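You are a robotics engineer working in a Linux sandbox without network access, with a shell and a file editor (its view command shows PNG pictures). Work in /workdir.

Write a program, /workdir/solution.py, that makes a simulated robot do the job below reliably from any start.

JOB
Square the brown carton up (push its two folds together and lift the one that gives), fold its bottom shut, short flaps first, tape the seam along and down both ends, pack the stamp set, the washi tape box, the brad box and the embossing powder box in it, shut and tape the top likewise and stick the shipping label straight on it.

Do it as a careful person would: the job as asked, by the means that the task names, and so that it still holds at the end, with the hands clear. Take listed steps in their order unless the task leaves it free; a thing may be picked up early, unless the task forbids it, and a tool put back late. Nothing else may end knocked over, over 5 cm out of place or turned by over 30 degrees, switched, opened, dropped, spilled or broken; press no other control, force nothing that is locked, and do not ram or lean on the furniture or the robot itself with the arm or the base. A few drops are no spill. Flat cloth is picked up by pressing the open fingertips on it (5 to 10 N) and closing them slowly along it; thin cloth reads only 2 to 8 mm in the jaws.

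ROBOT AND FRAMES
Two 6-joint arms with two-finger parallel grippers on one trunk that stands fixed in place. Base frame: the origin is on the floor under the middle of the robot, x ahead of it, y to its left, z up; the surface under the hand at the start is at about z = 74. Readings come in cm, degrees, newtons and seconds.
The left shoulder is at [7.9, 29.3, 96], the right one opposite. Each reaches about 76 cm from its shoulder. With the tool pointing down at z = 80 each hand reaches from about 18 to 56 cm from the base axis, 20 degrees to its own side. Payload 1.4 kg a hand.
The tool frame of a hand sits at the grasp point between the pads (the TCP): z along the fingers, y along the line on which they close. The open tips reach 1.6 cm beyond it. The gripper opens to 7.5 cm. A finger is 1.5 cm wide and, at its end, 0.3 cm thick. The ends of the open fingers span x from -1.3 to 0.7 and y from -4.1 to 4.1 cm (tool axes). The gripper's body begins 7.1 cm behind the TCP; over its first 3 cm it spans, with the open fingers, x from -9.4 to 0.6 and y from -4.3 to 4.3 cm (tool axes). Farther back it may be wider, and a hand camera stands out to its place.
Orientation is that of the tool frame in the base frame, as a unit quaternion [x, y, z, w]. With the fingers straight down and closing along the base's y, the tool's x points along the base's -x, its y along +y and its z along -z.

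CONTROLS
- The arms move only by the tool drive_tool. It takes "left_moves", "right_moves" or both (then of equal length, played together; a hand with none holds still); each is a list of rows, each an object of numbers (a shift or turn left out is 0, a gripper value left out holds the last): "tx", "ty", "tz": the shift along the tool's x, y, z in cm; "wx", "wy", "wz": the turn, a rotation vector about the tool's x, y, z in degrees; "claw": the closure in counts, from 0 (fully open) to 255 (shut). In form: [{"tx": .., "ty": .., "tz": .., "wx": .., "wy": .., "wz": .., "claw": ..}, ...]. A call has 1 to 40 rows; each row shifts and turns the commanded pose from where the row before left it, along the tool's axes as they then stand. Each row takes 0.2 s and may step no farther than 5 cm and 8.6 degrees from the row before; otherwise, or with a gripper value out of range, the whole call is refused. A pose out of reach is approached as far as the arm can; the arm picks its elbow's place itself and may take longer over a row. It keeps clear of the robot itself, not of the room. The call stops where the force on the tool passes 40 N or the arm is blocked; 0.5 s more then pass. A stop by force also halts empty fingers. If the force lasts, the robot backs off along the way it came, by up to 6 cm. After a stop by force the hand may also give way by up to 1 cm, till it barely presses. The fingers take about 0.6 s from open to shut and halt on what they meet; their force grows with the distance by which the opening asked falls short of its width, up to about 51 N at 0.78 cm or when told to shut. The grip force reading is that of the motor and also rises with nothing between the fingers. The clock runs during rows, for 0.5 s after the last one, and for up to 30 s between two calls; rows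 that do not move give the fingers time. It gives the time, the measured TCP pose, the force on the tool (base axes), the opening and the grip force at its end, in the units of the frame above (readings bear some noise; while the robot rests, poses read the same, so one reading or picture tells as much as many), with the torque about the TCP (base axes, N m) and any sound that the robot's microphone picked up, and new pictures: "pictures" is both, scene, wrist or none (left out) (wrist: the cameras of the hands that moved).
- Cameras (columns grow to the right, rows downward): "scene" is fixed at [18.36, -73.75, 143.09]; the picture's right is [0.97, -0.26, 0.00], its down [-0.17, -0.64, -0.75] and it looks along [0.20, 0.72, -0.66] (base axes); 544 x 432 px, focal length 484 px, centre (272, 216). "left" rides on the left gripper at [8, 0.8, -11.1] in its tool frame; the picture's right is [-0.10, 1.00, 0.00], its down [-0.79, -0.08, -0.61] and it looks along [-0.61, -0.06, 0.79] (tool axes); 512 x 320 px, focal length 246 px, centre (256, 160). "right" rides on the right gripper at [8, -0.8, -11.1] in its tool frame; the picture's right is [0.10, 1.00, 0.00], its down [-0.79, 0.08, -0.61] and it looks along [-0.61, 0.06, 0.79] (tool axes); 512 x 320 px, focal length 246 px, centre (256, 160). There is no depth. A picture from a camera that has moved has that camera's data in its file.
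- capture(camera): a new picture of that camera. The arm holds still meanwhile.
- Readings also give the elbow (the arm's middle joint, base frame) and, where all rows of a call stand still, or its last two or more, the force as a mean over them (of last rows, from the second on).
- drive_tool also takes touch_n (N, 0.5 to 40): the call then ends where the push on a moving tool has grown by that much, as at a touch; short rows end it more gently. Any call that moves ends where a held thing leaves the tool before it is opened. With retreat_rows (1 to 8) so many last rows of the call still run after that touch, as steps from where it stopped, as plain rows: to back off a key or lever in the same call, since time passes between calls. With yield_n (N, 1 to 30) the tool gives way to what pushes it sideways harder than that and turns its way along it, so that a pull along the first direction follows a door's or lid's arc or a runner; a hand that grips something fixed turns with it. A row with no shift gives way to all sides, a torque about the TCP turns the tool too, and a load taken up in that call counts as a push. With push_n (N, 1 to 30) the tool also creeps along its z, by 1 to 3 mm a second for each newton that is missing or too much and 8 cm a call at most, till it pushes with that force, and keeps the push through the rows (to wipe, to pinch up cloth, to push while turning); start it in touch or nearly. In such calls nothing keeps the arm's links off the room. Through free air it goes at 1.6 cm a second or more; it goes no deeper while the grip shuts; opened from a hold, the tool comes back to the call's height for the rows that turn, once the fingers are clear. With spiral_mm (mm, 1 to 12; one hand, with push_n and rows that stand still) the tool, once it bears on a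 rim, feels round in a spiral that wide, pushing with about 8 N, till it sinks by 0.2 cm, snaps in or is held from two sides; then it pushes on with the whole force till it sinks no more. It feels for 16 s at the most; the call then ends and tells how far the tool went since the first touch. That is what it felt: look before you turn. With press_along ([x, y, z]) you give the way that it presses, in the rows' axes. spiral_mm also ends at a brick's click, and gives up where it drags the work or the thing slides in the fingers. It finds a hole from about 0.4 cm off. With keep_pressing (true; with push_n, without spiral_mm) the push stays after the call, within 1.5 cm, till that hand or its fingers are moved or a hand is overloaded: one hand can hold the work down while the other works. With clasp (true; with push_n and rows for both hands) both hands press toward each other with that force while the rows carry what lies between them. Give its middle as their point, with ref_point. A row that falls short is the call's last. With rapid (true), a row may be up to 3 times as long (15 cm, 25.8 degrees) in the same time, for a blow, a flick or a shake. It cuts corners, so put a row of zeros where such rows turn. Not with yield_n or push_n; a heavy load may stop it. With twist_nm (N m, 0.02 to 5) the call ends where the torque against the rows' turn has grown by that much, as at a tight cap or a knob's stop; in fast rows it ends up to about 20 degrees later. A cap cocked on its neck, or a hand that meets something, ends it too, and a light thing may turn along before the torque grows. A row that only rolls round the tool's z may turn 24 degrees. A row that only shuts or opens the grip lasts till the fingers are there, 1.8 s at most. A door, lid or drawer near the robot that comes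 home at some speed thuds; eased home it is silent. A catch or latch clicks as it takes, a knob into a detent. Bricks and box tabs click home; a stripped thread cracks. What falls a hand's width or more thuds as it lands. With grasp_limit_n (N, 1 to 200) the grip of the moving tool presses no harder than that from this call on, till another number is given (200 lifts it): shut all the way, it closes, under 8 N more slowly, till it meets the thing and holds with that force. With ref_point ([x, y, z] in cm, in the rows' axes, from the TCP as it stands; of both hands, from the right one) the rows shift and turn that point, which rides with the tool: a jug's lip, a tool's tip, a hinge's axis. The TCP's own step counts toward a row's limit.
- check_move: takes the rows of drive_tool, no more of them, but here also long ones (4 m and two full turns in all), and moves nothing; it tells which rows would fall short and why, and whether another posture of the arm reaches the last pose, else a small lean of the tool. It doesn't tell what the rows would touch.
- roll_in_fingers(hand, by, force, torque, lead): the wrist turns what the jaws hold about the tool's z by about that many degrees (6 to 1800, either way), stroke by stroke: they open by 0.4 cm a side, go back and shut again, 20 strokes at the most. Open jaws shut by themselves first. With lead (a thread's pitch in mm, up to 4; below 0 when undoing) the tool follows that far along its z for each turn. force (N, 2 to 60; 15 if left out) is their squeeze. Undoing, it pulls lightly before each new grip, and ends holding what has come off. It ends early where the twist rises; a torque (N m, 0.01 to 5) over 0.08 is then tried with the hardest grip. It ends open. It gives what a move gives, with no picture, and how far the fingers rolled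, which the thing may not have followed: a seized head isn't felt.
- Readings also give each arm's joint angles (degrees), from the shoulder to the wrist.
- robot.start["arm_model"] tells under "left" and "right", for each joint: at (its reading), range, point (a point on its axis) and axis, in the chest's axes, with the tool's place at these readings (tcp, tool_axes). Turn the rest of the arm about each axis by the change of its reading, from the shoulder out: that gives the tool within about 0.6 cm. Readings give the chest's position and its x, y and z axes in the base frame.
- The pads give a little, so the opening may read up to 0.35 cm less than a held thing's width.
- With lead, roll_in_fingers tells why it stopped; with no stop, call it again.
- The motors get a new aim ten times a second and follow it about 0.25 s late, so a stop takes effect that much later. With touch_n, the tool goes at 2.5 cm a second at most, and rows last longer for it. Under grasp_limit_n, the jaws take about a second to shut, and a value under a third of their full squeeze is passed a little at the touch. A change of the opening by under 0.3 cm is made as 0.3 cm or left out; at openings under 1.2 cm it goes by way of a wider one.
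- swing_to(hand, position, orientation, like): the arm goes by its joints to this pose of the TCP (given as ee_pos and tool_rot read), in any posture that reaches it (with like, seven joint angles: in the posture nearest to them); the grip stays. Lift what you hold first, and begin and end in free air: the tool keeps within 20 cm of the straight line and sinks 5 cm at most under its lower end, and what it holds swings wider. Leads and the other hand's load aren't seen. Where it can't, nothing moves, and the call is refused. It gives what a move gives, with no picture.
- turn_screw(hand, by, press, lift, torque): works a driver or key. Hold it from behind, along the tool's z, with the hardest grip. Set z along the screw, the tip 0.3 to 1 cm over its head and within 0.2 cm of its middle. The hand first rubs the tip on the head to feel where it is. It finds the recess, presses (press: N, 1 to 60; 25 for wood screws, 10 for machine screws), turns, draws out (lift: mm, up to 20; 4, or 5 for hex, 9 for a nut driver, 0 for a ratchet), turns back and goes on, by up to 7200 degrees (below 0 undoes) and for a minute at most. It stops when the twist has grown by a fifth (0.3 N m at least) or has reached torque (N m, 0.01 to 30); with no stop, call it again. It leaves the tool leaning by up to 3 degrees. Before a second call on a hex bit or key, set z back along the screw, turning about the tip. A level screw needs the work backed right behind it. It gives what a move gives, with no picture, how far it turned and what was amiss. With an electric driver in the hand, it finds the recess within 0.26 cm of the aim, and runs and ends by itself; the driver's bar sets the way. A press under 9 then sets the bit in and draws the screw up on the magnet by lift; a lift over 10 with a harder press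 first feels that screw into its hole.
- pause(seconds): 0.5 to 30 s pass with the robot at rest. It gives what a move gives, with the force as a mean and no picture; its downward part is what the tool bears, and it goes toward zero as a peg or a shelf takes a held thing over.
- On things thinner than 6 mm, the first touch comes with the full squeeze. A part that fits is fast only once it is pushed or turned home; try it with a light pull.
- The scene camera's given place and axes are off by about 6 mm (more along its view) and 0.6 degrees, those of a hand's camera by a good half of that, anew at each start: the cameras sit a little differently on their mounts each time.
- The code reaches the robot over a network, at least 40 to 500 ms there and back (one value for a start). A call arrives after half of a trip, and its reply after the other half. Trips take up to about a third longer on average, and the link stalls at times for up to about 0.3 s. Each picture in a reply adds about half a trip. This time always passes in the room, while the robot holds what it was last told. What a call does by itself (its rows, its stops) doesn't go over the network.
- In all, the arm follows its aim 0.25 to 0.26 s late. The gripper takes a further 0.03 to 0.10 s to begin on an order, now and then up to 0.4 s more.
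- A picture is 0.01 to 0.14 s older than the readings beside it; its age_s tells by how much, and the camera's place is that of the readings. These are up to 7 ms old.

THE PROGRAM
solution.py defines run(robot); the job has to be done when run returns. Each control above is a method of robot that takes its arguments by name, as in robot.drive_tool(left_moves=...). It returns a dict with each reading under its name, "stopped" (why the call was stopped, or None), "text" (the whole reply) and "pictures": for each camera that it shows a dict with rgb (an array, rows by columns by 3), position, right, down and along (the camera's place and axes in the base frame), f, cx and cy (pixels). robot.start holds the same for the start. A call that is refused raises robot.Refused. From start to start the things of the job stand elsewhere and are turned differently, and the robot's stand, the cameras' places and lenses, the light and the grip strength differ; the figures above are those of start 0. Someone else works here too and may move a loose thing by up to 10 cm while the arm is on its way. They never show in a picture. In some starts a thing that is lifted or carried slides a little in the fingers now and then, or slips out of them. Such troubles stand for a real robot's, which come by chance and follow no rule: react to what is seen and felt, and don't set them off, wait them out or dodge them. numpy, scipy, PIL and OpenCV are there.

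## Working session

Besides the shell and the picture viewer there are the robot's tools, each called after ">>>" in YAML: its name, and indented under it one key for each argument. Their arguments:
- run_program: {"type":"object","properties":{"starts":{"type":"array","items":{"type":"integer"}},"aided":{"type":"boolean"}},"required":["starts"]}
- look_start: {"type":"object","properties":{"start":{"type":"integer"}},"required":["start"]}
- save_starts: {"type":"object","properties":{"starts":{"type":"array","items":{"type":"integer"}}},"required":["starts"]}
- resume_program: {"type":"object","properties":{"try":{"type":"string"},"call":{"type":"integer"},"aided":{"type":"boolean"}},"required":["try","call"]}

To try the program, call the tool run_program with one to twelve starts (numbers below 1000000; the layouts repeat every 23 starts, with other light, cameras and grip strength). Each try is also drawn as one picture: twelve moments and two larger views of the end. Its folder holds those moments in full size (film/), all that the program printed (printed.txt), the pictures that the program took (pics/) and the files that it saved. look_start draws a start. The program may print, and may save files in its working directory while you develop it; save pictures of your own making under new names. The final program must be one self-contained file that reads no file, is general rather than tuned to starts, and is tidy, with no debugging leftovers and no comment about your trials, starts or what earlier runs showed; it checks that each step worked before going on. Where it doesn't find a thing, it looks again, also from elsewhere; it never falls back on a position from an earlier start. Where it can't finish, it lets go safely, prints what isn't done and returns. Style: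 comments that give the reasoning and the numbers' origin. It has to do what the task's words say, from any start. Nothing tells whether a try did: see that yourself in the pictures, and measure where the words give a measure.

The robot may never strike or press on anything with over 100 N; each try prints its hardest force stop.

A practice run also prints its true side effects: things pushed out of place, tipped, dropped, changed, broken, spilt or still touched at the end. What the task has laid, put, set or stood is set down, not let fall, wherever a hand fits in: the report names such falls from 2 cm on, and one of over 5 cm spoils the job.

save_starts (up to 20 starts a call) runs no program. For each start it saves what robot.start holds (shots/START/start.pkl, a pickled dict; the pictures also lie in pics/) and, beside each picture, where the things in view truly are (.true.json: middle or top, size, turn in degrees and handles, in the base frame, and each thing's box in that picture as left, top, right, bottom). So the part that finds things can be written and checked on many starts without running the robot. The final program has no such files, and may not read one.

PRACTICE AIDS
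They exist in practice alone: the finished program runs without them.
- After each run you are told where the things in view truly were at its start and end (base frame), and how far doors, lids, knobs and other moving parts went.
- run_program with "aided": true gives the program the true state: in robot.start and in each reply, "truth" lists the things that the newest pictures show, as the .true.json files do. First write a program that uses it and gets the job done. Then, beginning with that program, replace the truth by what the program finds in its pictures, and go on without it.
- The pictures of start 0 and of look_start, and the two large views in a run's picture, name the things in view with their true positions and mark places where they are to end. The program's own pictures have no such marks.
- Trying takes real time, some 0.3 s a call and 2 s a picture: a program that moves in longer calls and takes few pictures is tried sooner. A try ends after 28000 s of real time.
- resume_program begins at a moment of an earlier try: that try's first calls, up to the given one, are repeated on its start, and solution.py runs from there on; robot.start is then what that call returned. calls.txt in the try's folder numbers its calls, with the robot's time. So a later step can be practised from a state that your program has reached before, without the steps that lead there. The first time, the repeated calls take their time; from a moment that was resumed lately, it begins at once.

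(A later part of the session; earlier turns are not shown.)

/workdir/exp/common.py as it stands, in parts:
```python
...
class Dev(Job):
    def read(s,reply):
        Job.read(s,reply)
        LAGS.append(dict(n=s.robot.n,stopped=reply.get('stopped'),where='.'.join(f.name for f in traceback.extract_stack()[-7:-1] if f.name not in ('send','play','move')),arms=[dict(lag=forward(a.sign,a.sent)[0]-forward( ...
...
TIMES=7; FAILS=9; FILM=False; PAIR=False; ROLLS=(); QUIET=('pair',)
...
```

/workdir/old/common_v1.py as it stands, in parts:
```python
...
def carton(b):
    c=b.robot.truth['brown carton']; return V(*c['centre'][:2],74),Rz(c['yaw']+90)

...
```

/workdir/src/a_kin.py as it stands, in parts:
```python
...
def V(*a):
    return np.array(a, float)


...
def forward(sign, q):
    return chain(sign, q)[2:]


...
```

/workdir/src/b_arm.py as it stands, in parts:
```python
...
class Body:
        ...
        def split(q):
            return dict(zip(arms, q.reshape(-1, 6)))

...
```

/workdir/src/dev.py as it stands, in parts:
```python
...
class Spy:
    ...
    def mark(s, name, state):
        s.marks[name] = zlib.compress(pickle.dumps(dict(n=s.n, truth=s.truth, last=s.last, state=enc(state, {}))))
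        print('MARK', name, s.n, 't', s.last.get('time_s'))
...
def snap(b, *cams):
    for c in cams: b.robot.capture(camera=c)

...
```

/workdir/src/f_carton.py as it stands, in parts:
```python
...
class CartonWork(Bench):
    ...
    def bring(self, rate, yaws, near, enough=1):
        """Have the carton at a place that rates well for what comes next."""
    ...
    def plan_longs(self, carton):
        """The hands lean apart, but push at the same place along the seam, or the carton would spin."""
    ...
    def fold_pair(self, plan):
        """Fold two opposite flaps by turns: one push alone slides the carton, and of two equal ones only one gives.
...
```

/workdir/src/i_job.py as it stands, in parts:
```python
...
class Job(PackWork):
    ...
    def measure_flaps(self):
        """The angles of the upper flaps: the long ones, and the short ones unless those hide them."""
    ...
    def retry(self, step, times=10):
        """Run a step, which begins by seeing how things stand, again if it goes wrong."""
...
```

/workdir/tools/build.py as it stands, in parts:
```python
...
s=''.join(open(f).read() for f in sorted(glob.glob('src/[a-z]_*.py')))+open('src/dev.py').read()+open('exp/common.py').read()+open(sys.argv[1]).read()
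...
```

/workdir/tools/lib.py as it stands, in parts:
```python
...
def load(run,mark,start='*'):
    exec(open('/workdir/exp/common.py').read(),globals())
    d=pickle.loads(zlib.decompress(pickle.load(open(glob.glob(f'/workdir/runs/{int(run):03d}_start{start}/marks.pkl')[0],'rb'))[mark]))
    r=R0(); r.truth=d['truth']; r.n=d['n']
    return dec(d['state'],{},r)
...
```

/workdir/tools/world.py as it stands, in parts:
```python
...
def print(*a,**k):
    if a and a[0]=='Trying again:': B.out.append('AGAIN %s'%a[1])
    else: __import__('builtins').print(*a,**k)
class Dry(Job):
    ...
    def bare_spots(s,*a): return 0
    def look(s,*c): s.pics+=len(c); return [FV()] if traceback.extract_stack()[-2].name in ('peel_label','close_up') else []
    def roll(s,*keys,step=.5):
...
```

```bash
cd /workdir && sed -i "s/in ('peel_label','close_up')/in ('peel_label','close_up','shove')/" tools/world.py && ls runs | tail -30 | tr '\n' ' '; echo; for f in runs/1[2-4]*_start*/log.txt; do grep -H "^.\{0,12\}flaps " $f | sed 's/  */ /g' | cut -c1-110; done | awk '{print}' | python3 -c "
import sys,re
rows=[]
for l in sys.stdin:
    m=re.search(r'\[([^\]]*)\]',l)
    if not m: continue
    try: v=[float(x) for x in m.group(1).replace(',',' ').split()]
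    except: continue
    if len(v)==4 and max(v[0],v[2])>=25: rows.append((l.split('/')[1],v[0],v[2]))
print(len(rows)); print(rows)
"; grep -n "pair\|flaps\|press\|Trying\|bring" runs/146_start96/log.txt | cut -c1-170 | tail -75
```

```text
141_start75 141_start76 141_start77 141_start78 141_start79 141_start80 141_start81 141_start82 141_start83 141_start84 141_start85 141_start86 142_start59 143_start59 144_start87 144_start88 144_start89 144_start90 144_start91 144_start92 144_start93 144_start94 144_start95 144_start96 144_start97 144_start98 145_start90 145_start94 146_start94 146_start96 
91
[('121_start20', 54.0, 48.0), ('121_start20', 54.0, 51.0), ('121_start21', 54.0, 54.0), ('121_start21', 54.0, 54.0), ('121_start22', 54.0, 51.0), ('121_start22', 51.0, 54.0), ('121_start23', 54.0, 51.0), ('121_start23', 54.0, 54.0), ('121_start26', 54.0, 51.0), ('121_start27', 51.0, 54.0), ('121_start27', 54.0, 54.0), ('121_start29', 54.0, 57.0), ('121_start31', 51.0, 54.0), ('121_start32', 54.0, 51.0), ('121_start32', 54.0, 51.0), ('121_start35', 51.0, 54.0), ('121_start35', 54.0, 48.0), ('121_start36', 51.0, 51.0), ('121_start36', 51.0, 54.0), ('121_start38', 51.0, 54.0), ('129_start24', 51.0, 51.0), ('129_start24', 48.0, 48.0), ('129_start25', 51.0, 51.0), ('129_start25', 54.0, 51.0), ('129_start28', 51.0, 54.0), ('129_start28', 54.0, 54.0), ('129_start30', 36.0, 18.0), ('129_start30', 39.0, 18.0), ('129_start30', 39.0, 18.0), ('129_start30', 54.0, 54.0), ('129_start30', 54.0, 54.0), ('129_start33', 51.0, 54.0), ('129_start33', 51.0, 57.0), ('129_start34', 48.0, 54.0), ('129_start34', 51.0, 54.0), ('129_start37', 54.0, 54.0), ('129_start37', 54.0, 54.0), ('129_start39', 51.0, 57.0), ('129_start39', 54.0, 54.0), ('129_start41', 51.0, 54.0), ('129_start41', 54.0, 54.0), ('129_start42',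 51.0, 54.0), ('129_start42', 54.0, 51.0), ('129_start44', 51.0, 54.0), ('129_start45', 54.0, 54.0), ('129_start45', 54.0, 57.0), ('131_start43', 54.0, 51.0), ('131_start43', 51.0, 54.0), ('131_start49', 54.0, 51.0), ('131_start49', 54.0, 48.0), ('131_start52', 51.0, 48.0), ('131_start52', 51.0, 54.0), ('131_start53', 51.0, 54.0), ('131_start53', 45.0, 48.0), ('131_start56', 51.0, 54.0), ('131_start56', 54.0, 54.0), ('131_start57', 51.0, 51.0), ('131_start57', 54.0, 51.0), ('131_start58', 51.0, 54.0), ('131_start58', 51.0, 51.0), ('131_start59', 51.0, 54.0), ('131_start59', 51.0, 54.0), ('131_start60', 54.0, 54.0), ('131_start60', 54.0, 54.0), ('131_start61', 51.0, 51.0), ('131_start61', 54.0, 54.0), ('131_start62', 33.0, 48.0), ('131_start62', 51.0, 51.0), ('131_start62', 51.0, 54.0), ('132_start55', 51.0, 51.0), ('134_start25', 51.0, 51.0), ('134_start28', 51.0, 54.0), ('134_start31', 51.0, 51.0), ('134_start39', 54.0, 57.0), ('134_start42', 51.0, 54.0), ('134_start44', 54.0, 57.0), ('134_start46', 54.0, 51.0), ('134_start51', 36.0, 15.0), ('134_start51', 42.0, 57.0), ('134_start52', 51.0, 57.0), ('134_start54', 42.0, 15.0), ('134_start54', 39.0, 12.0), ('134_start54', 54.0, 51.0), ('134_start55', 51.0, 51.0), ('134_start56', 54.0, 51.0), ('145_start90', 54.0, 54.0), ('145_start94', 54.0, 54.0), ('146_start94', 51.0, 57.0), ('146_start96', 51.0, 18.0), ('146_start96', 51.0, 18.0), ('146_start96', 54.0, 30.0)]
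22:#123 flaps [0.0 0.0 0.0 0.0] true(47.7,-21.6,85.9,2.5) s88 b:1/-0/0/-0 t:0/-0/1/1
23:#123 bring -38.8 C(46.0,-18.0,15.0 s87) 1.6 
28:#139 flaps [0.0 3.0 0.0 0.0] true(45.9,-17.6,85.9,16.0) s90 b:1/-0/0/-0 t:0/-0/1/1
32:#190 flaps [-3.0 57.0 0.0 21.0] true(45.9,-17.1,85.9,17.7) s87 b:52/49/-2/-2 t:0/-0/0/1
33:Trying again: a short flap has not been folded
35:#197 flaps [-3.0 57.0 0.0 48.0] true(45.9,-17.1,85.9,17.7) s87 b:52/49/-2/-2 t:0/-0/0/1
36:#197 flaps [-3.0 57.0 0.0 48.0] true(45.9,-17.1,85.9,17.7) s87 b:52/49/-2/-2 t:0/-0/0/1
39:#214 flaps [-3.0 96.0 0.0 96.0] true(45.5,-16.8,85.9,20.4) s88 b:96/97/-1/-1 t:0/-0/0/1
43:#255 flaps [51.0 96.0 18.0 96.0] true(49.3,-15.8,85.9,22.4) s87 b:96/96/18/53 t:0/-0/-1/3
44:Trying again: a long flap has not been folded
46:#262 flaps [51.0 96.0 18.0 96.0] true(49.3,-15.8,85.9,22.4) s87 b:96/96/18/53 t:0/-0/-1/3
50:#291 flaps [54.0 96.0 30.0 96.0] true(52.4,-14.8,85.9,21.9) s87 b:95/96/28/53 t:0/-0/-1/2
52:#291 bring -0.11 None -inf 
55:#318 press [-0.3 2.4 -4.2] 
59:Trying again: the tape does not take
65:Trying again: cannot make out the carton
70:Trying again: cannot make out the carton
75:Trying again: cannot make out the carton
84:    self.bring(lambda carton: self.plan_taping(carton)[1], (35, 28, 42, 20), V(43, -18))
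86:  File "solution.py", line 1769, in bring
```

```bash
cd /workdir && grep -n "def flap_angle" -A28 src/d_see.py; grep -n "def recover" -A45 src/e_bench.py src/f_carton.py src/h_pack.py | cut -d- -f3- | head -90; for f in runs/1[0-4]*_start*/log.txt; do grep -H " press " $f; done | sed 's/.*press//' | tr -d '[],' | awk '{print $3}' | sort -n | awk '{a[NR]=$1} END{print NR, a[1],a[2],a[3],a[4],a[5],a[6],a[10],a[int(NR/10)],a[int(NR/2)],a[NR]}'
```

```text
307:def flap_angle(carton, views, k):
308-    """The angle at which flap k of the upper end lies best on the pictures' edges; unseen, it stays as it is."""
309-    other, before, scores = carton.moved(carton.p, carton.R), carton.flaps[0, k], []
310-    angles = np.arange(-45, 109 if k % 2 else 70, 3)
311-    for other.flaps[0, k] in angles:
312-        scores.append(sum(view.along(view.ridges(4), pieces)[0].sum()
313-                          for view, pieces in zip(views, carton_pieces(other, views, [4 + k]))))
314-    return angles[np.argmax(np.convolve(np.pad(scores, 1, "edge"), (1, 2, 1), "valid") - np.abs(angles - before) / 8)]
src/e_bench.py:385:    def recover(self):
        """After a step went wrong: hands clear and empty, and nothing about the carton taken for granted."""
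        self.watched = []
        with contextlib.suppress(Stopped):  # both at once: a push that is left alone would shear or shift the carton
            self.move({arm: Aim(*arm.pose(), O) for arm in self.arms})
        for arm in self.arms:
            if arm.release:
                self.let_go(arm, arm.release)
            self.back_off(arm)
            if arm.adrift:
                self.realign(arm)
        if self.put_back:
            self.put_back()
        self.park(*self.arms)


def backed(aim, by):
    """The aim drawn back along the fingers."""
    return aim.moved(-by * aim.R[:, 2])


@contextlib.contextmanager
def as_if_holding(arm, load, cargo):
    before, (arm.load, arm.cargo) = (arm.load, arm.cargo), (load, cargo)
    yield
    arm.load, arm.cargo = before


def best(options, rate, enough=3.6):
    """The first option that rates well enough, else the best one; with its rating."""
    found = (None, -math.inf)
    for option in options:
        rating = rate(option)
        if rating > found[1]:
            found = (option, rating)
        if rating >= enough:
            break
    return found
383 -4.2 -2.5 -2.5 -2.3 -1.0 -0.9 -0.8 -0.7 -0.0 0.9
```

```bash
cd /workdir && for f in runs/1[0-4]*_start*/log.txt; do grep -H " press " $f; done | tr -d '[],' | awk '$NF<-0.95{print}'; sed -n 36,62p runs/146_start96/log.txt | cut -c1-220; ls runs/146_start96; grep -c "long flap has not" runs/14[14]_start*/printed.txt runs/13[05]_start*/printed.txt | grep -v ":0"; cat exp/u2.py; cat src/dev.py | sed -n 1,85p
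```

```text
runs/121_start32/log.txt:#971 press -0.2 0.3 -1.0 
runs/129_start45/log.txt:#307 press 0.2 0.6 -2.5 
runs/129_start45/log.txt:#1106 press -0.2 0.7 -2.3 
runs/145_start90/log.txt:#299 press -0.2 0.7 -2.5 
runs/146_start96/log.txt:#318 press -0.3 2.4 -4.2 
#197 flaps [-3.0 57.0 0.0 48.0] true(45.9,-17.1,85.9,17.7) s87 b:52/49/-2/-2 t:0/-0/0/1
#206 shorts [-0.1 -0.0 0.2] [-0.2 -0.5 0.0] true(46.0,-17.1,85.9,18.0) s87 b:156/152/-2/-2 t:0/-0/0/1
#214 watch C(45.5,-16.9,20.2 s90) 0.42 [-3.0 88.0 0.0 88.0] true(45.5,-16.8,85.9,20.4) s88 b:96/97/-1/-1 t:0/-0/0/1
#214 flaps [-3.0 96.0 0.0 96.0] true(45.5,-16.8,85.9,20.4) s88 b:96/97/-1/-1 t:0/-0/0/1
#214 ways ([-62.0 0.0 0.0] [19.6 -41.8 80.4]) 0 3.1 
#248 flat true(48.8,-15.3,85.9,22.8) s87 b:96/96/19/90 t:0/-0/-3/6
#255 watch C(49.2,-16.2,22.1 s90) 0.37 [50.0 96.0 15.0 96.0] true(49.3,-15.8,85.9,22.4) s87 b:96/96/18/53 t:0/-0/-1/3
#255 flaps [51.0 96.0 18.0 96.0] true(49.3,-15.8,85.9,22.4) s87 b:96/96/18/53 t:0/-0/-1/3
Trying again: a long flap has not been folded
#262 watch C(49.0,-16.1,22.0 s90) 0.41 [51.0 96.0 18.0 96.0] true(49.3,-15.8,85.9,22.4) s87 b:96/96/18/53 t:0/-0/-1/3
#262 flaps [51.0 96.0 18.0 96.0] true(49.3,-15.8,85.9,22.4) s87 b:96/96/18/53 t:0/-0/-1/3
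#262 ways ([-62.0 0.0 0.0] [19.6 -41.8 80.4]) 3 3.5 
#284 flat true(51.8,-14.8,85.8,21.9) s87 b:95/96/28/90 t:0/-0/-1/11
#291 watch C(52.2,-15.0,21.2 s90) 0.38 [50.0 96.0 15.0 96.0] true(52.4,-14.8,85.9,21.9) s87 b:95/96/28/53 t:0/-0/-1/2
#291 flaps [54.0 96.0 30.0 96.0] true(52.4,-14.8,85.9,21.9) s87 b:95/96/28/53 t:0/-0/-1/2
   real 240 s cpu 85 MARK shut1 291 t 569.5
#291 bring -0.11 None -inf 
#313 watch C(52.3,-15.0,21.3 s90) 0.38 [54.0 96.0 30.0 96.0] true(52.4,-14.8,85.9,21.9) s87 b:95/96/28/53 t:0/-0/-1/2
#313 gun -1.0 2.3 3 lateral error -0.47
#318 press [-0.3 2.4 -4.2] 
#323 roll (-11.5 -5.6 20 4) [-0.4 -10.3 -6.0] 
#324 roll (-10.3 -3.2 20 6.0 -1) [0.2 -9.8 -3.0] 
#325 roll (-10.3 -3.2 20 8.0 -1) [0.2 -9.7 -2.7] 
Trying again: the tape does not take
   >>#327 ['stopped in row 7 (left hand): the held thing left the tool; the commanded pose is now the measured one']
#344 watch C(40.2,-0.8,-0.7 s90) 0.037 [54.0 96.0 54.0 96.0] true(50.0,-11.8,101.3,83.5) s87 b:109/96/27/20 t:0/-0/1/0
#349 watch C(60.8,2.3,-0.4 s90) 0.023 [90.0 96.0 90.0 96.0] true(53.9,-4.8,103.2,73.9) s87 b:110/96/27/22 t:8/-0/1/0
calls.txt
film
film.png
lags.pkl
log.pkl
log.txt
marks.pkl
pics
printed.txt
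solution.py
FAILS=8; TIMES=5; QUIET=('pair','confirm','reach','check','inside','seize')
def main(b):
    steps(b,'spread')
    if b.near_edge>33: steps(b,'taped2')

# ------------------------------------------------------------------ dev only
import pickle, base64, zlib, traceback, time
np.set_printoptions(precision=2, suppress=True, linewidth=200)
RESUME = None
import builtins
LOG = open('log.txt', 'w', buffering=1)
def print(*a, **k): builtins.print(*a, file=LOG, **k)
CAL = None

def enc(o, memo):
    if isinstance(o, Spy): return ('__spy__',)
    if isinstance(o, functools.partial): return ('__partial__', enc(o.func, memo), enc(o.args, memo))
    if type(o).__name__ == 'method': return ('__method__', enc(o.__self__, memo), o.__name__)
    if isinstance(o, (list, tuple)) and not hasattr(o, '_fields'): return type(o)(enc(x, memo) for x in o)
    if isinstance(o, dict): return ('__dict__', [(enc(k, memo), enc(v, memo)) for k, v in o.items()])
    if type(o).__name__ in globals() and globals()[type(o).__name__] is type(o) and hasattr(o, '__dict__'):
        if id(o) in memo: return ('__ref__', id(o))
        memo[id(o)] = 1
        return ('__obj__', id(o), type(o).__name__, enc({k: v for k, v in o.__dict__.items() if not k.startswith('_')}, memo))
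    return o

def dec(o, memo, spy):
    if isinstance(o, tuple) and len(o) and isinstance(o[0], str):
        if o[0] == '__spy__': return spy
        if o[0] == '__partial__': return functools.partial(dec(o[1], memo, spy), *dec(o[2], memo, spy))
        if o[0] == '__method__': return getattr(dec(o[1], memo, spy), o[2])
        if o[0] == '__dict__': return {dec(k, memo, spy): dec(v, memo, spy) for k, v in o[1]}
        if o[0] == '__ref__': return memo[o[1]]
        if o[0] == '__obj__':
            memo[o[1]] = x = object.__new__(globals()[o[2]]); x.__dict__.update(dec(o[3], memo, spy), **(dict(_blobs={}, _ridges={}) if o[2] == 'View' else {})); return x
    if isinstance(o, (list, tuple)): return type(o)(dec(x, memo, spy) for x in o)
    if isinstance(o, dict): return {k: dec(v, memo, spy) for k, v in o.items()}
    return o

class Spy:
    def __init__(s, robot):
        s.r = robot; s.start = robot.start; s.Refused = robot.Refused; s.n = 0; s.truth = {}; s.marks = {}; s.log = []; s.last = {}
        s.take(robot.start, 'start')
    def take(s, r, tag):
        if 'left_ee_pos' in r: s.last = {k: v for k, v in r.items() if k not in ('pictures', 'truth', 'text')}
        for t in r.get('truth') or []: s.truth[t['name']] = t
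        if r.get('pictures'):
            pics = {k: dict(v, rgb=cv2.imencode('.png', v['rgb'])[1]) for k, v in r['pictures'].items()}
            s.log.append(dict(n=s.n, tag=tag, pictures=pics, truth=r.get('truth'), last=s.last))
        if r.get('stopped') or 'short' in r.get('text', '') or 'sound' in r.get('text', '') or 'heard' in r.get('text', ''):
            print('   >>#%d' % s.n, [l[:230] for l in r['text'].split('\n') if not l.startswith(('left_', 'right_', 'chest', 'time_s', 'right joints', 'left joints', 'pictures', 'stops so'))])
        return r
    def __getattr__(s, name):
        f = getattr(s.r, name)
        def call(**k):
            r = f(**k); s.n += 1
            return s.take(r, k.get('camera', name))
        return call
    def mark(s, name, state):
        s.marks[name] = zlib.compress(pickle.dumps(dict(n=s.n, truth=s.truth, last=s.last, state=enc(state, {}))))
        print('MARK', name, s.n, 't', s.last.get('time_s'))
    def resume(s):
        d = pickle.loads(zlib.decompress(base64.b64decode(RESUME))); s.n, s.truth, s.last = d['n'], d['truth'], d['last']
        return dec(d['state'], {}, s)
    def save(s):
        pickle.dump(LAGS, open('lags.pkl', 'wb')); pickle.dump(s.marks, open('marks.pkl', 'wb')); pickle.dump(s.log, open('log.pkl', 'wb'))

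def tell(b, *arms, tag=''):
    for a in arms or b.arms:
        print('#%d' % b.robot.n, tag, a.side[0], 'aim', np.round(a.aim.p, 1), 'err', a.point() - a.aim.p, np.round(rotvec(a.pose()[1] @ a.aim.R.T), 1), 'push', np.round(a.push(), 1), 'w', a.width, 'q', np.round(a.q).astype(int))

def snap(b, *cams):
    for c in cams: b.robot.capture(camera=c)

def angles(b, *cams):
    snap(b, *cams); T = b.robot.truth
    print('#%d   ang' % b.robot.n, ' '.join(f"{''.join(w[0] for w in n.split()[2:])}={t['now']:.0f}" for n, t in sorted(T.items()) if 'now' in t and not n.endswith(('back wall', 'left wall'))), [v for k, v in T.get('brown carton', {}).items() if k in ('centre', 'yaw', 'tilt')])

def run(robot):
    spy = Spy(robot); b = None
    try:
        b = spy.resume() if RESUME else begin(spy)
        main(b)
    except Exception:
        print(traceback.format_exc()[-700:]); builtins.print('FAILED', b.done, traceback.format_exc()[-90:])
        for c in ('scene', 'left', 'right'): robot.capture(camera=c)
    finally:
        pass
        spy.save()
```

```bash
cd /workdir && cat tools/build.py; cat exp/common.py 2>/dev/null | head -60; ls exp | tail -5; sed -n 26,35p runs/146_start96/log.txt | cut -c1-200; sed -n 215,262p runs/146_start96/calls.txt | cut -c1-150 | head -8
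```

```text
# build.py exp/eN.py [run[:start] mark]
import sys,pickle,base64,glob,zlib,os
s=''.join(open(f).read() for f in sorted(glob.glob('src/[a-z]_*.py')))+open('src/dev.py').read()+open('exp/common.py').read()+open(sys.argv[1]).read()
if len(sys.argv)>2:
    r=sys.argv[2].split(':'); d=glob.glob(f'runs/{int(r[0]):03d}_start'+(r[1] if len(r)>1 else '*'))[0]
    m=pickle.load(open(d+'/marks.pkl','rb'))[sys.argv[3]]
    s=s.replace('RESUME = None','RESUME = %r'%base64.b64encode(m).decode())
    print('resume',d,pickle.loads(zlib.decompress(m))['n'])
open('solution.py','w').write(s)

def fmt(a):
    if isinstance(a,Carton): return 'C(%.1f,%.1f,%.1f s%.0f)'%(*a.p[:2],heading(a.R),a.shear)
    if isinstance(a,Thing): return a.name[:5]
    if isinstance(a,(float,np.floating)): return '%.2g'%a if abs(a)<1 else '%.1f'%a
    if isinstance(a,np.ndarray): return '['+' '.join('%.1f'%x for x in a.ravel())+']'
    if isinstance(a,(tuple,list)): return '('+' '.join(map(fmt,a))+')'
    return str(a)
def truth_line(b):
    T=b.robot.truth
    if 'brown carton left wall' not in T or 'brown carton right wall' not in T: return ''
    l,r=[V(*T['brown carton %s wall'%s]['centre']) for s in SIDES]; y=(l-r)*np.sign((l-r)[1]); m=(l+r)/2
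    A=lambda n:'%.0f'%T['brown carton '+n]['now'] if 'brown carton '+n in T else '?'
    return 'true(%.1f,%.1f,%.1f,%.1f) s%s'%(*m,np.degrees(np.arctan2(-y[0],y[1])),A('right wall'))+''.join(' %s:'%e[0]+'/'.join(A('%s %s flap'%(w,e)) for w in ('left','right','front','back')) for e in ('bottom','top'))
LAGS=[]
class Dev(Job):
    def read(s,reply):
        Job.read(s,reply)
        LAGS.append(dict(n=s.robot.n,stopped=reply.get('stopped'),where='.'.join(f.name for f in traceback.extract_stack()[-7:-1] if f.name not in ('send','play','move')),arms=[dict(lag=forward(a.sign,a.sent)[0]-forward(a.sign,a.reading)[0],push=a.aim.push,F=reply[a.side+'_contact_force'],q=a.reading,sent=a.sent) for a in s.arms]))
    def recover(s):
        if MARKS[s.done]=='end': return Job.recover(s)
        s.fails=getattr(s,'fails',0)+1; builtins.print('recover in',MARKS[s.done],'#',s.robot.n)
        if s.fails>FAILS: raise RuntimeError('too many failures')
        Job.recover(s)
    def note(s,tag,*a):
        extra=''
        if tag in ('lift','up','over','carried','shorts','flat') and FILM: snap(s,'scene','left')
        if tag in QUIET: return
        if tag in ('roll','press') and ROLLS: snap(s,*ROLLS); extra=truth_line(s)
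        if tag=='pair' and (PAIR or s.carton.is_tube()): snap(s,'scene'); extra=truth_line(s)
        if tag in ('watch','shear','lift','up','over','carried','shorts','flat'): extra=truth_line(s)
        if tag=='gun':
            t=s.robot.truth.get('red tape gun'); T=s.robot.truth
            if t and 'brown carton left wall' in T and 'brown carton right wall' in T:
                G=s.right.pose()[1]@s.hold.T; hx=unit(V(*t['centre'])-V(*t['handles'][0])); rl=V(*t['centre'])+G@ROLLER+14.15*(hx@G[:,2])*G[:,2]
                l,r=[V(*T['brown carton %s wall'%k]['centre']) for k in SIDES]; y=unit((l-r)*np.sign((l-r)[1])); c=s.carton
                extra='lateral error %.2f'%((rl-(l+r)/2)@np.cross(y,Z)-(s.right.point()-c.p)@c.R[:,0])
        if tag=='flaps': extra=truth_line(s)
        if tag in ('peeled','hanging','laid'): snap(s,'scene','left','right')
        print('#%d'%s.robot.n,tag,*map(fmt,a),extra)
MARKS='seen staged square up shut1 taped1 flip over spread stamp washi brad embos closed shut2 taped2 labelled restored end'.split()
TIMES=7; FAILS=9; FILM=False; PAIR=False; ROLLS=(); QUIET=('pair',)
def begin(spy):
    b=Dev(spy); b.done=0; return b
def steps(b,last=None,first=None):
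    if first: b.done=MARKS.index(first)
    for name,(_,step) in list(zip(MARKS,b.steps()))[b.done:]:
        t=time.time(); c=time.process_time(); b.retry(step,TIMES); b.done+=1; print('   real %.0f s cpu %.0f'%(time.time()-t,time.process_time()-c),end=' '); b.robot.mark(name,b)
        if name==last: break
s2.py
t1.py
t2.py
u1.py
u2.py
#132 carried true(45.9,-17.6,86.0,16.0) s90 b:1/-0/0/-0 t:0/-0/1/1
#139 watch C(46.0,-17.8,15.6 s90) 0.46 [0.0 0.0 0.0 0.0] true(45.9,-17.6,85.9,16.0) s90 b:1/-0/0/-0 t:0/-0/1/1
#139 flaps [0.0 3.0 0.0 0.0] true(45.9,-17.6,85.9,16.0) s90 b:1/-0/0/-0 t:0/-0/1/1
#139 ways ([-39.9 -9.6 -3.5] [12.0 -10.0 1.0]) -3.1 1.5 
#183 flat true(46.0,-17.1,85.9,18.0) s87 b:96/91/-2/-2 t:0/-0/1/1
#190 watch C(45.9,-17.5,17.6 s90) 0.4 [0.0 54.0 0.0 54.0] true(45.9,-17.1,85.9,17.7) s87 b:52/49/-2/-2 t:0/-0/0/1
#190 flaps [-3.0 57.0 0.0 21.0] true(45.9,-17.1,85.9,17.7) s87 b:52/49/-2/-2 t:0/-0/0/1
Trying again: a short flap has not been folded
#197 watch C(45.7,-17.4,16.9 s90) 0.4 [-3.0 57.0 0.0 21.0] true(45.9,-17.1,85.9,17.7) s87 b:52/49/-2/-2 t:0/-0/0/1
#197 flaps [-3.0 57.0 0.0 48.0] true(45.9,-17.1,85.9,17.7) s87 b:52/49/-2/-2 t:0/-0/0/1
215 428.7 s drive_tool
216 432.0 s drive_tool
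217 432.1 s capture
218 432.2 s capture
219 432.3 s capture
220 436.0 s drive_tool
221 436.8 s drive_tool
222 439.0 s drive_tool
```

```bash
cd /workdir && cat > exp/v1.py <<'E'
FAILS=1; TIMES=2; QUIET=('confirm','reach','check','inside','seize','watch')
class Dev2(Dev): pass
_note=Dev.note
def note(s,tag,*a):
    global PAIR
    PAIR = s.carton.flaps[0,1]>80
    if tag=='pair' and not PAIR: return
    if tag=='pair': snap(s,'left')
    _note(s,tag,*a)
Dev.note=note
def main(b):
    b.retry(functools.partial(b.shut_shorts,155),3); b.robot.mark('shorts',b)
    b.bring(lambda carton: b.plan_longs(carton)[1], (15, 25, 5), V(41, -14), 0)
    b.fold_pair(b.plan_longs(b.carton)); b.measure_flaps()
E
python tools/build.py exp/v1.py 146:96 up
```

```text
resume runs/146_start96 123
```

>>> resume_program:
  try: "146_start96"
  call: 123
  aided: true

```text
start 96: the program ran to its end; ended at 475 s after 181 calls; force stops 0; side effects: tape gun was pushed out of place; picture: runs/147_start96/film.png
truly, at the start (base frame, cm): brown carton middle [47.5, -17.9, 74.2], turned -93.0 degrees; stamp set middle [49.8, 0.1, 75.5], turned 96.0 degrees; brown carton inside top [43.3, -17.7, 81.3], turned -93.0 degrees; washi tape box middle [46.1, 9.4, 75.9], turned -21.0 degrees; brad box middle [59.7, -3.0, 75.2], turned -45.0 degrees; embossing powder box middle [56.8, 10.4, 75.7], turned 0.0 degrees; shipping label middle [71.3, 7.1, 81.5], turned -84.0 degrees; brown carton left bottom flap middle [39.7, -14.5, 74.8], turned to 0.0 degrees (shut 90.0, open 0.0); brown carton front bottom flap middle [39.2, -17.5, 74.2], turned to 0.0 degrees (shut 90.0, open 0.0); brown carton left wall middle [47.7, -14.9, 74.8], turned to 2.0 degrees (shut 90.0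, open 0.0); brown carton back bottom flap middle [38.5, -31.5, 75.1], turned to 0.0 degrees (shut 90.0, open 0.0); brown carton back wall middle [46.9, -31.9, 75.1], turned to 178.0 degrees (shut 90.0, open 0.0); brown carton left top flap middle [55.7, -15.3, 74.8], turned to 0.0 degrees (shut 90.0, open 0.0); brown carton front top flap middle [55.9, -18.3, 74.2], turned to 0.0 degrees (shut 90.0, open 0.0); brown carton back top flap middle [55.2, -32.3, 75.1], turned to 0.0 degrees (shut 90.0, open 0.0)
truly, at the end (base frame, cm): brown carton middle [38.9, -18.5, 85.9], turned -69.0 degrees; stamp set middle [49.8, 0.1, 75.5], turned 96.0 degrees; washi tape box middle [46.1, 9.4, 75.9], turned -21.0 degrees; brad box middle [59.7, -3.0, 75.2], turned -45.0 degrees; embossing powder box middle [56.8, 10.4, 75.7], turned 0.0 degrees; shipping label middle [71.3, 7.1, 81.5], turned -84.0 degrees; brown carton front bottom flap middle [41.5, -17.4, 92.9], turned to 53.0 degrees (shut 90.0, open 0.0); brown carton right bottom flap middle [48.2, -22.3, 89.9], turned to 97.1 degrees (shut 90.0, open 0.0); brown carton left bottom flap middle [43.2, -10.0, 89.9], turned to 96.1 degrees (shut 90.0, open 0.0); brown carton back bottom flap middle [49.9, -14.9, 92.9], turned to 53.0 degrees (shut 90.0, open 0.0); brown carton left wall middle [42.0, -6.7, 85.9], turned to 87.2 degrees (shut 90.0, open 0.0); brown carton right wall middle [49.4, -25.7, 85.9], turned to 87.2 degrees (shut 90.0, open 0.0); brown carton back wall middle [52.5, -13.9, 85.9], turned to 92.8 degrees (shut 90.0, open 0.0); brown carton front top flap middle [38.9, -18.4, 77.5], turned to 0.6 degrees (shut 90.0, open 0.0); brown carton right top flap middle [49.4, -25.7, 77.9], turned to -0.0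 degrees (shut 90.0, open 0.0); brown carton left top flap middle [42.0, -6.7, 77.9], turned to 0.0 degrees (shut 90.0, open 0.0)
truly, parts that move: brown carton left bottom flap turns from 90 (shut) to 0 (open) degrees: 0 at the start, 0 to 158.3 on the way, 96.1 at the end; brown carton front bottom flap turns from 90 (shut) to 0 (open) degrees: 0 at the start, -2.1 to 90.5 on the way, 53 at the end; brown carton left wall turns from 90 (shut) to 0 (open) degrees: 2 at the start, 2 to 135 on the way, 87.2 at the end; brown carton back bottom flap turns from 90 (shut) to 0 (open) degrees: 0 at the start, -3.7 to 90.5 on the way, 53 at the end; brown carton back wall turns from 90 (shut) to 0 (open) degrees: 178 at the start, 45 to 178 on the way, 92.8 at the end; brown carton left top flap turns from 90 (shut) to 0 (open) degrees: 0 at the start, 0 to 0 on the way, 0 at the end; brown carton front top flap turns from 90 (shut) to 0 (open) degrees: 0 at the start, 0 to 2 on the way, 0.6 at the end; brown carton back top flap turns from 90 (shut) to 0 (open) degrees: 0 at the start, 0 to 1.7 on the way, 1.3 at the end
```

```bash
cd /workdir; cut -c1-170 runs/147_start96/log.txt | tail -36; ls runs/146_start96/film; sed -n 218,250p runs/146_start96/calls.txt | tr '\n' ';'; python3 - <<'E'
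import pickle,numpy as np
np.set_printoptions(precision=1,suppress=True,linewidth=200)
exec(open('/workdir/tools/lib.py').read())
L=pickle.load(open('/workdir/runs/146_start96/lags.pkl','rb'))
print()
for r in L:
    if 221<=r['n']<=249:
        print(r['n'],r['where'][-18:],*[ '%s p%s push%s'%('LR'[k],forward(1-2*k,a['q'])[0],a['push']) for k,a in enumerate(r['arms'])])
E
```

```text
#140 flaps [0.0 0.0 0.0 0.0] true(46.0,-17.6,85.9,15.7) s91 b:1/-0/0/-0 t:0/-0/1/1
#140 ways ([-39.9 -9.6 -3.5] [12.0 -10.0 1.0]) -3.1 1.6 
#186 flat true(45.9,-16.9,85.9,18.0) s87 b:95/88/-2/-2 t:0/-0/1/1
#193 flaps [0.0 57.0 0.0 54.0] true(45.7,-16.8,85.9,18.3) s87 b:52/48/-2/-2 t:0/-0/1/1
#201 shorts [-0.1 0.2 0.3] [-0.2 -0.6 0.1] true(45.8,-16.6,85.9,18.1) s87 b:156/155/-2/-2 t:0/-0/0/1
#209 flaps [-3.0 99.0 0.0 96.0] true(45.4,-16.3,85.9,19.5) s89 b:96/97/-1/-1 t:0/-0/1/1
MARK shorts 209 t 395.7
#209 ways ([-62.0 0.0 0.0] [19.6 -41.8 80.4]) 0 3.3 
#219 pair right 6.2 5.8 C(45.3,-16.7,19.0 s90) [0.2 0.1 -0.1] true(45.0,-16.4,85.9,20.7) s89 b:96/97/8/2 t:0/-0/1/1
#222 pair right 15.6 5.7 C(45.3,-16.7,19.0 s90) [-0.3 0.1 -0.2] true(45.0,-16.5,85.9,21.0) s89 b:96/97/17/4 t:0/-0/1/1
#225 pair right 24.7 5.6 C(45.3,-16.7,19.0 s90) [-0.4 0.0 -0.2] true(45.0,-16.5,85.9,21.0) s89 b:96/97/26/4 t:0/-0/1/1
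#228 pair right 32.7 5.5 C(45.3,-16.7,19.0 s90) [-0.5 0.1 -0.1] true(45.0,-16.5,85.9,21.0) s89 b:96/97/33/4 t:0/-0/1/1
#231 pair right 42.1 5.4 C(45.4,-16.7,19.0 s90) [-0.4 0.1 -0.2] true(45.0,-16.5,85.9,21.0) s89 b:96/97/43/4 t:0/-0/1/1
#235 pair left 3.6 4.9 C(45.4,-16.7,19.0 s90) [-0.3 0.1 -1.0] true(45.6,-16.2,85.9,21.4) s88 b:96/97/31/7 t:0/-0/0/2
#238 pair left 10.7 5.0 C(45.4,-16.7,19.0 s90) [0.7 0.4 -1.3] true(45.5,-16.1,85.9,21.3) s90 b:96/97/32/13 t:0/-0/1/1
#241 pair left 11.8 5.0 C(45.4,-16.7,19.0 s90) [1.4 0.3 -1.0] true(45.5,-16.1,85.9,21.3) s89 b:96/97/32/13 t:0/-0/1/1
#244 pair left 12.2 5.0 C(45.4,-16.7,19.0 s90) [1.4 0.3 -1.0] true(45.4,-16.1,85.9,21.3) s89 b:96/97/33/14 t:0/-0/1/1
#247 pair left 14.5 5.1 C(45.3,-16.7,19.0 s90) [1.2 0.3 -0.9] true(45.4,-16.1,85.9,21.3) s90 b:96/97/33/16 t:0/-0/1/1
#250 pair left 22.2 5.0 C(45.3,-16.7,19.0 s90) [0.9 0.2 -1.0] true(45.4,-16.2,85.9,21.4) s89 b:96/97/34/25 t:0/-0/1/1
#253 pair left 34.6 4.9 C(45.4,-16.7,19.0 s90) [0.7 0.2 -1.1] true(45.4,-16.2,85.9,21.4) s89 b:96/97/34/37 t:0/-0/1/1
#256 pair left 52.7 4.9 C(45.4,-16.7,19.0 s90) [0.5 0.2 -1.3] true(45.4,-16.2,85.9,21.4) s89 b:96/97/34/56 t:0/-0/1/1
#260 pair right 42.3 5.2 C(45.4,-16.7,19.0 s90) [-0.7 -0.1 -0.3] true(45.5,-16.3,85.9,21.0) s88 b:96/97/39/42 t:0/-0/1/1
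#263 pair right 51.0 5.1 C(45.4,-16.7,19.0 s90) [-0.8 -0.0 -0.3] true(45.4,-16.3,85.9,21.3) s88 b:96/97/48/43 t:0/-0/1/1
#266 pair right 61.0 5.1 C(45.4,-16.7,19.0 s90) [-0.8 0.0 -0.3] true(45.4,-16.3,85.9,21.3) s88 b:96/97/58/43 t:0/-0/1/1
#269 pair right 73.1 5.0 C(45.5,-16.7,19.0 s90) [-0.8 0.0 -0.3] true(45.4,-16.3,85.9,21.3) s88 b:96/97/71/39 t:0/-0/2/1
#273 pair left 48.7 5.0 C(45.5,-16.7,19.0 s90) [1.2 -0.1 -0.0] true(45.5,-16.2,85.9,21.4) s87 b:96/97/54/49 t:0/-0/1/1
#276 pair left 55.5 5.2 C(45.6,-16.6,19.0 s90) [0.9 -0.1 0.0] true(45.5,-16.2,85.9,21.4) s87 b:96/97/59/55 t:0/-0/1/1
#279 pair left 61.3 5.1 C(45.6,-16.6,19.0 s90) [1.0 -0.1 0.1] true(45.5,-16.2,85.9,21.4) s87 b:96/97/59/62 t:0/-0/1/1
#282 pair left 65.8 5.1 C(45.6,-16.6,19.0 s90) [1.1 -0.1 0.3] true(45.5,-16.2,85.9,21.4) s87 b:96/97/58/66 t:0/-0/1/1
#285 pair left 74.4 5.1 C(45.6,-16.6,19.0 s90) [0.9 -0.1 0.1] true(45.5,-16.2,85.9,21.4) s87 b:96/97/58/75 t:0/-0/1/2
#289 flat true(45.7,-16.2,85.9,20.5) s87 b:96/97/90/90 t:0/-0/0/2
#291 pair left 89.9 4.7 C(45.6,-16.6,19.0 s90) [0.4 -0.0 -0.1] true(45.7,-16.2,85.9,20.5) s87 b:96/97/90/90 t:0/-0/0/2
#293 pair right 92.3 4.9 C(45.6,-16.6,19.0 s90) [-0.3 0.1 -0.3] true(45.7,-16.2,85.9,20.5) s87 b:96/97/90/90 t:0/-0/0/2
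#295 pair left 89.9 4.7 C(45.6,-16.6,19.0 s90) [0.4 -0.0 -0.1] true(45.7,-16.2,85.9,20.5) s87 b:96/97/90/90 t:0/-0/0/2
#297 pair right 92.3 4.9 C(45.6,-16.6,19.0 s90) [-0.3 0.1 -0.3] true(45.7,-16.2,85.9,20.5) s87 b:96/97/90/90 t:0/-0/0/2
#304 flaps [54.0 99.0 54.0 96.0] true(45.7,-16.2,85.9,21.3) s87 b:96/97/53/53 t:0/-0/1/1
00_0s.png
01_82s.png
02_135s.png
03_238s.png
04_368s.png
05_515s.png
06_589s.png
07_703s.png
08_803s.png
09_909s.png
10_932s.png
11_964s.png
218 432.2 s capture;219 432.3 s capture;220 436.0 s drive_tool;221 436.8 s drive_tool;222 439.0 s drive_tool;223 440.2 s drive_tool;224 441.2 s drive_tool;225 442.2 s drive_tool;226 443.2 s drive_tool;227 444.6 s drive_tool;228 446.8 s drive_tool;229 448.0 s drive_tool;230 448.9 s drive_tool;231 449.9 s drive_tool;232 450.8 s drive_tool;233 451.6 s drive_tool;234 452.4 s drive_tool;235 453.4 s drive_tool;236 454.5 s drive_tool;237 456.1 s drive_tool;238 458.7 s drive_tool;239 459.9 s drive_tool;240 460.9 s drive_tool;241 461.9 s drive_tool;242 462.7 s drive_tool;243 464.3 s drive_tool;244 467.1 s drive_tool;245 468.9 s drive_tool;246 470.0 s drive_tool;247 471.8 s drive_tool;248 472.8 s drive_tool;249 481.4 s pause;250 484.8 s drive_tool;
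221 _pair.begin.settle L p[ 53.38 -12.4   98.43] push[0. 0. 0.] R p[ 36.69 -20.23  98.31] push[0. 0. 0.]
222 try.shut.fold_pair L p[ 51.18 -13.12  95.15] push[-3.27 -1.2  -0.55] R p[ 38.82 -19.42  98.21] push[ 3.24  1.19 -0.73]
223 try.shut.fold_pair L p[ 51.08 -13.21  95.12] push[-4.58 -1.69 -0.77] R p[ 39.85 -19.04  97.97] push[ 4.27  1.57 -2.19]
224 try.shut.fold_pair L p[ 51.1  -13.2   95.11] push[-4.31 -1.59 -0.72] R p[ 40.48 -18.85  97.71] push[ 3.82  1.41 -2.96]
225 try.shut.fold_pair L p[ 51.09 -13.19  95.19] push[-4.04 -1.49 -0.68] R p[ 41.04 -18.65  97.4 ] push[ 3.46  1.27 -3.42]
226 try.shut.fold_pair L p[ 51.16 -13.11  95.19] push[-3.69 -1.36 -0.62] R p[ 41.55 -18.47  97.  ] push[ 3.05  1.12 -3.83]
227 try.shut.fold_pair L p[ 52.39 -13.01  96.18] push[0. 0. 0.] R p[ 39.41 -19.11  97.71] push[0. 0. 0.]
228 try.shut.fold_pair L p[ 51.29 -13.12  97.59] push[-3.28 -1.21 -0.55] R p[ 39.98 -18.97  95.2 ] push[ 3.01  1.11 -3.  ]
229 try.shut.fold_pair L p[ 50.4  -12.99  97.53] push[-4.37 -1.61 -1.95] R p[ 39.95 -18.96  95.17] push[ 4.25  1.56 -4.23]
230 try.shut.fold_pair L p[ 50.34 -13.08  97.6 ] push[-4.12 -1.52 -2.47] R p[ 39.93 -18.93  95.15] push[ 4.13  1.52 -4.12]
231 try.shut.fold_pair L p[ 50.15 -13.21  97.45] push[-4.67 -1.72 -2.87] R p[ 39.98 -19.05  95.08] push[ 4.7   1.73 -4.68]
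232 try.shut.fold_pair L p[ 49.76 -13.34  97.35] push[-5.15 -1.9  -3.39] R p[ 40.07 -19.04  95.07] push[ 4.83  1.78 -4.81]
233 try.shut.fold_pair L p[ 49.56 -13.46  97.2 ] push[-4.85 -1.78 -3.86] R p[ 40.04 -18.98  95.07] push[ 4.83  1.78 -4.81]
234 try.shut.fold_pair L p[ 48.65 -13.83  96.72] push[-5.18 -1.91 -4.55] R p[ 40.04 -18.98  95.07] push[ 4.83  1.78 -4.81]
235 try.shut.fold_pair L p[ 47.65 -14.18  95.66] push[-4.23 -1.56 -5.53] R p[ 40.02 -18.92  95.07] push[ 4.73  1.74 -4.72]
236 try.shut.fold_pair L p[ 45.61 -14.64  93.1 ] push[-2.68 -0.99 -6.52] R p[ 39.94 -18.93  95.05] push[ 3.35  1.24 -3.34]
237 try.shut.fold_pair L p[ 48.05 -14.62  97.71] push[0. 0. 0.] R p[ 38.62 -19.42  95.61] push[0. 0. 0.]
238 try.shut.fold_pair L p[ 48.24 -13.95  92.68] push[-1.21 -0.44 -6.88] R p[ 41.6  -18.51  96.93] push[ 2.2   0.81 -2.63]
239 try.shut.fold_pair L p[ 48.24 -13.95  92.68] push[-1.21 -0.44 -6.88] R p[ 41.96 -18.45  96.09] push[ 2.55  0.94 -4.22]
240 try.shut.fold_pair L p[ 48.23 -13.92  92.6 ] push[-1.21 -0.44 -6.88] R p[ 42.03 -18.38  95.09] push[ 2.02  0.74 -4.53]
241 try.shut.fold_pair L p[ 48.25 -13.93  92.63] push[-1.21 -0.44 -6.88] R p[ 41.82 -18.26  94.42] push[ 1.39  0.51 -4.78]
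242 try.shut.fold_pair L p[ 48.2  -13.89  92.53] push[-1.21 -0.44 -6.88] R p[ 41.44 -18.35  93.47] push[ 0.98  0.36 -4.89]
243 try.shut.fold_pair L p[ 49.76 -14.11  96.41] push[0. 0. 0.] R p[ 40.95 -18.59  97.06] push[0. 0. 0.]
244 try.shut.fold_pair L p[ 46.38 -14.96  92.87] push[ 0.03  0.01 -3.5 ] R p[ 40.17 -18.65  93.71] push[ 0.46  0.17 -1.42]
245 try.shut.fold_pair L p[ 48.12 -14.55  97.15] push[0. 0. 0.] R p[ 39.82 -18.99  95.49] push[0. 0. 0.]
246 try.shut.fold_pair L p[ 48.18 -14.48  97.07] push[0. 0. 0.] R p[ 40.83 -18.66  96.73] push[0. 0. 0.]
247 try.shut.fold_pair L p[ 46.23 -14.44  92.73] push[-1.05 -0.39 -4.88] R p[ 41.98 -18.51  93.43] push[ 1.05  0.39 -4.88]
248 try.shut.fold_pair L p[ 46.44 -14.38  92.45] push[-0.  -0.  -6.5] R p[ 41.59 -18.94  90.42] push[ 0.   0.  -6.5]
249 ut.fold_pair.pause L p[ 46.36 -14.46  92.44] push[-0.  -0.  -6.5] R p[ 41.56 -18.88  90.36] push[ 0.   0.  -6.5]
```

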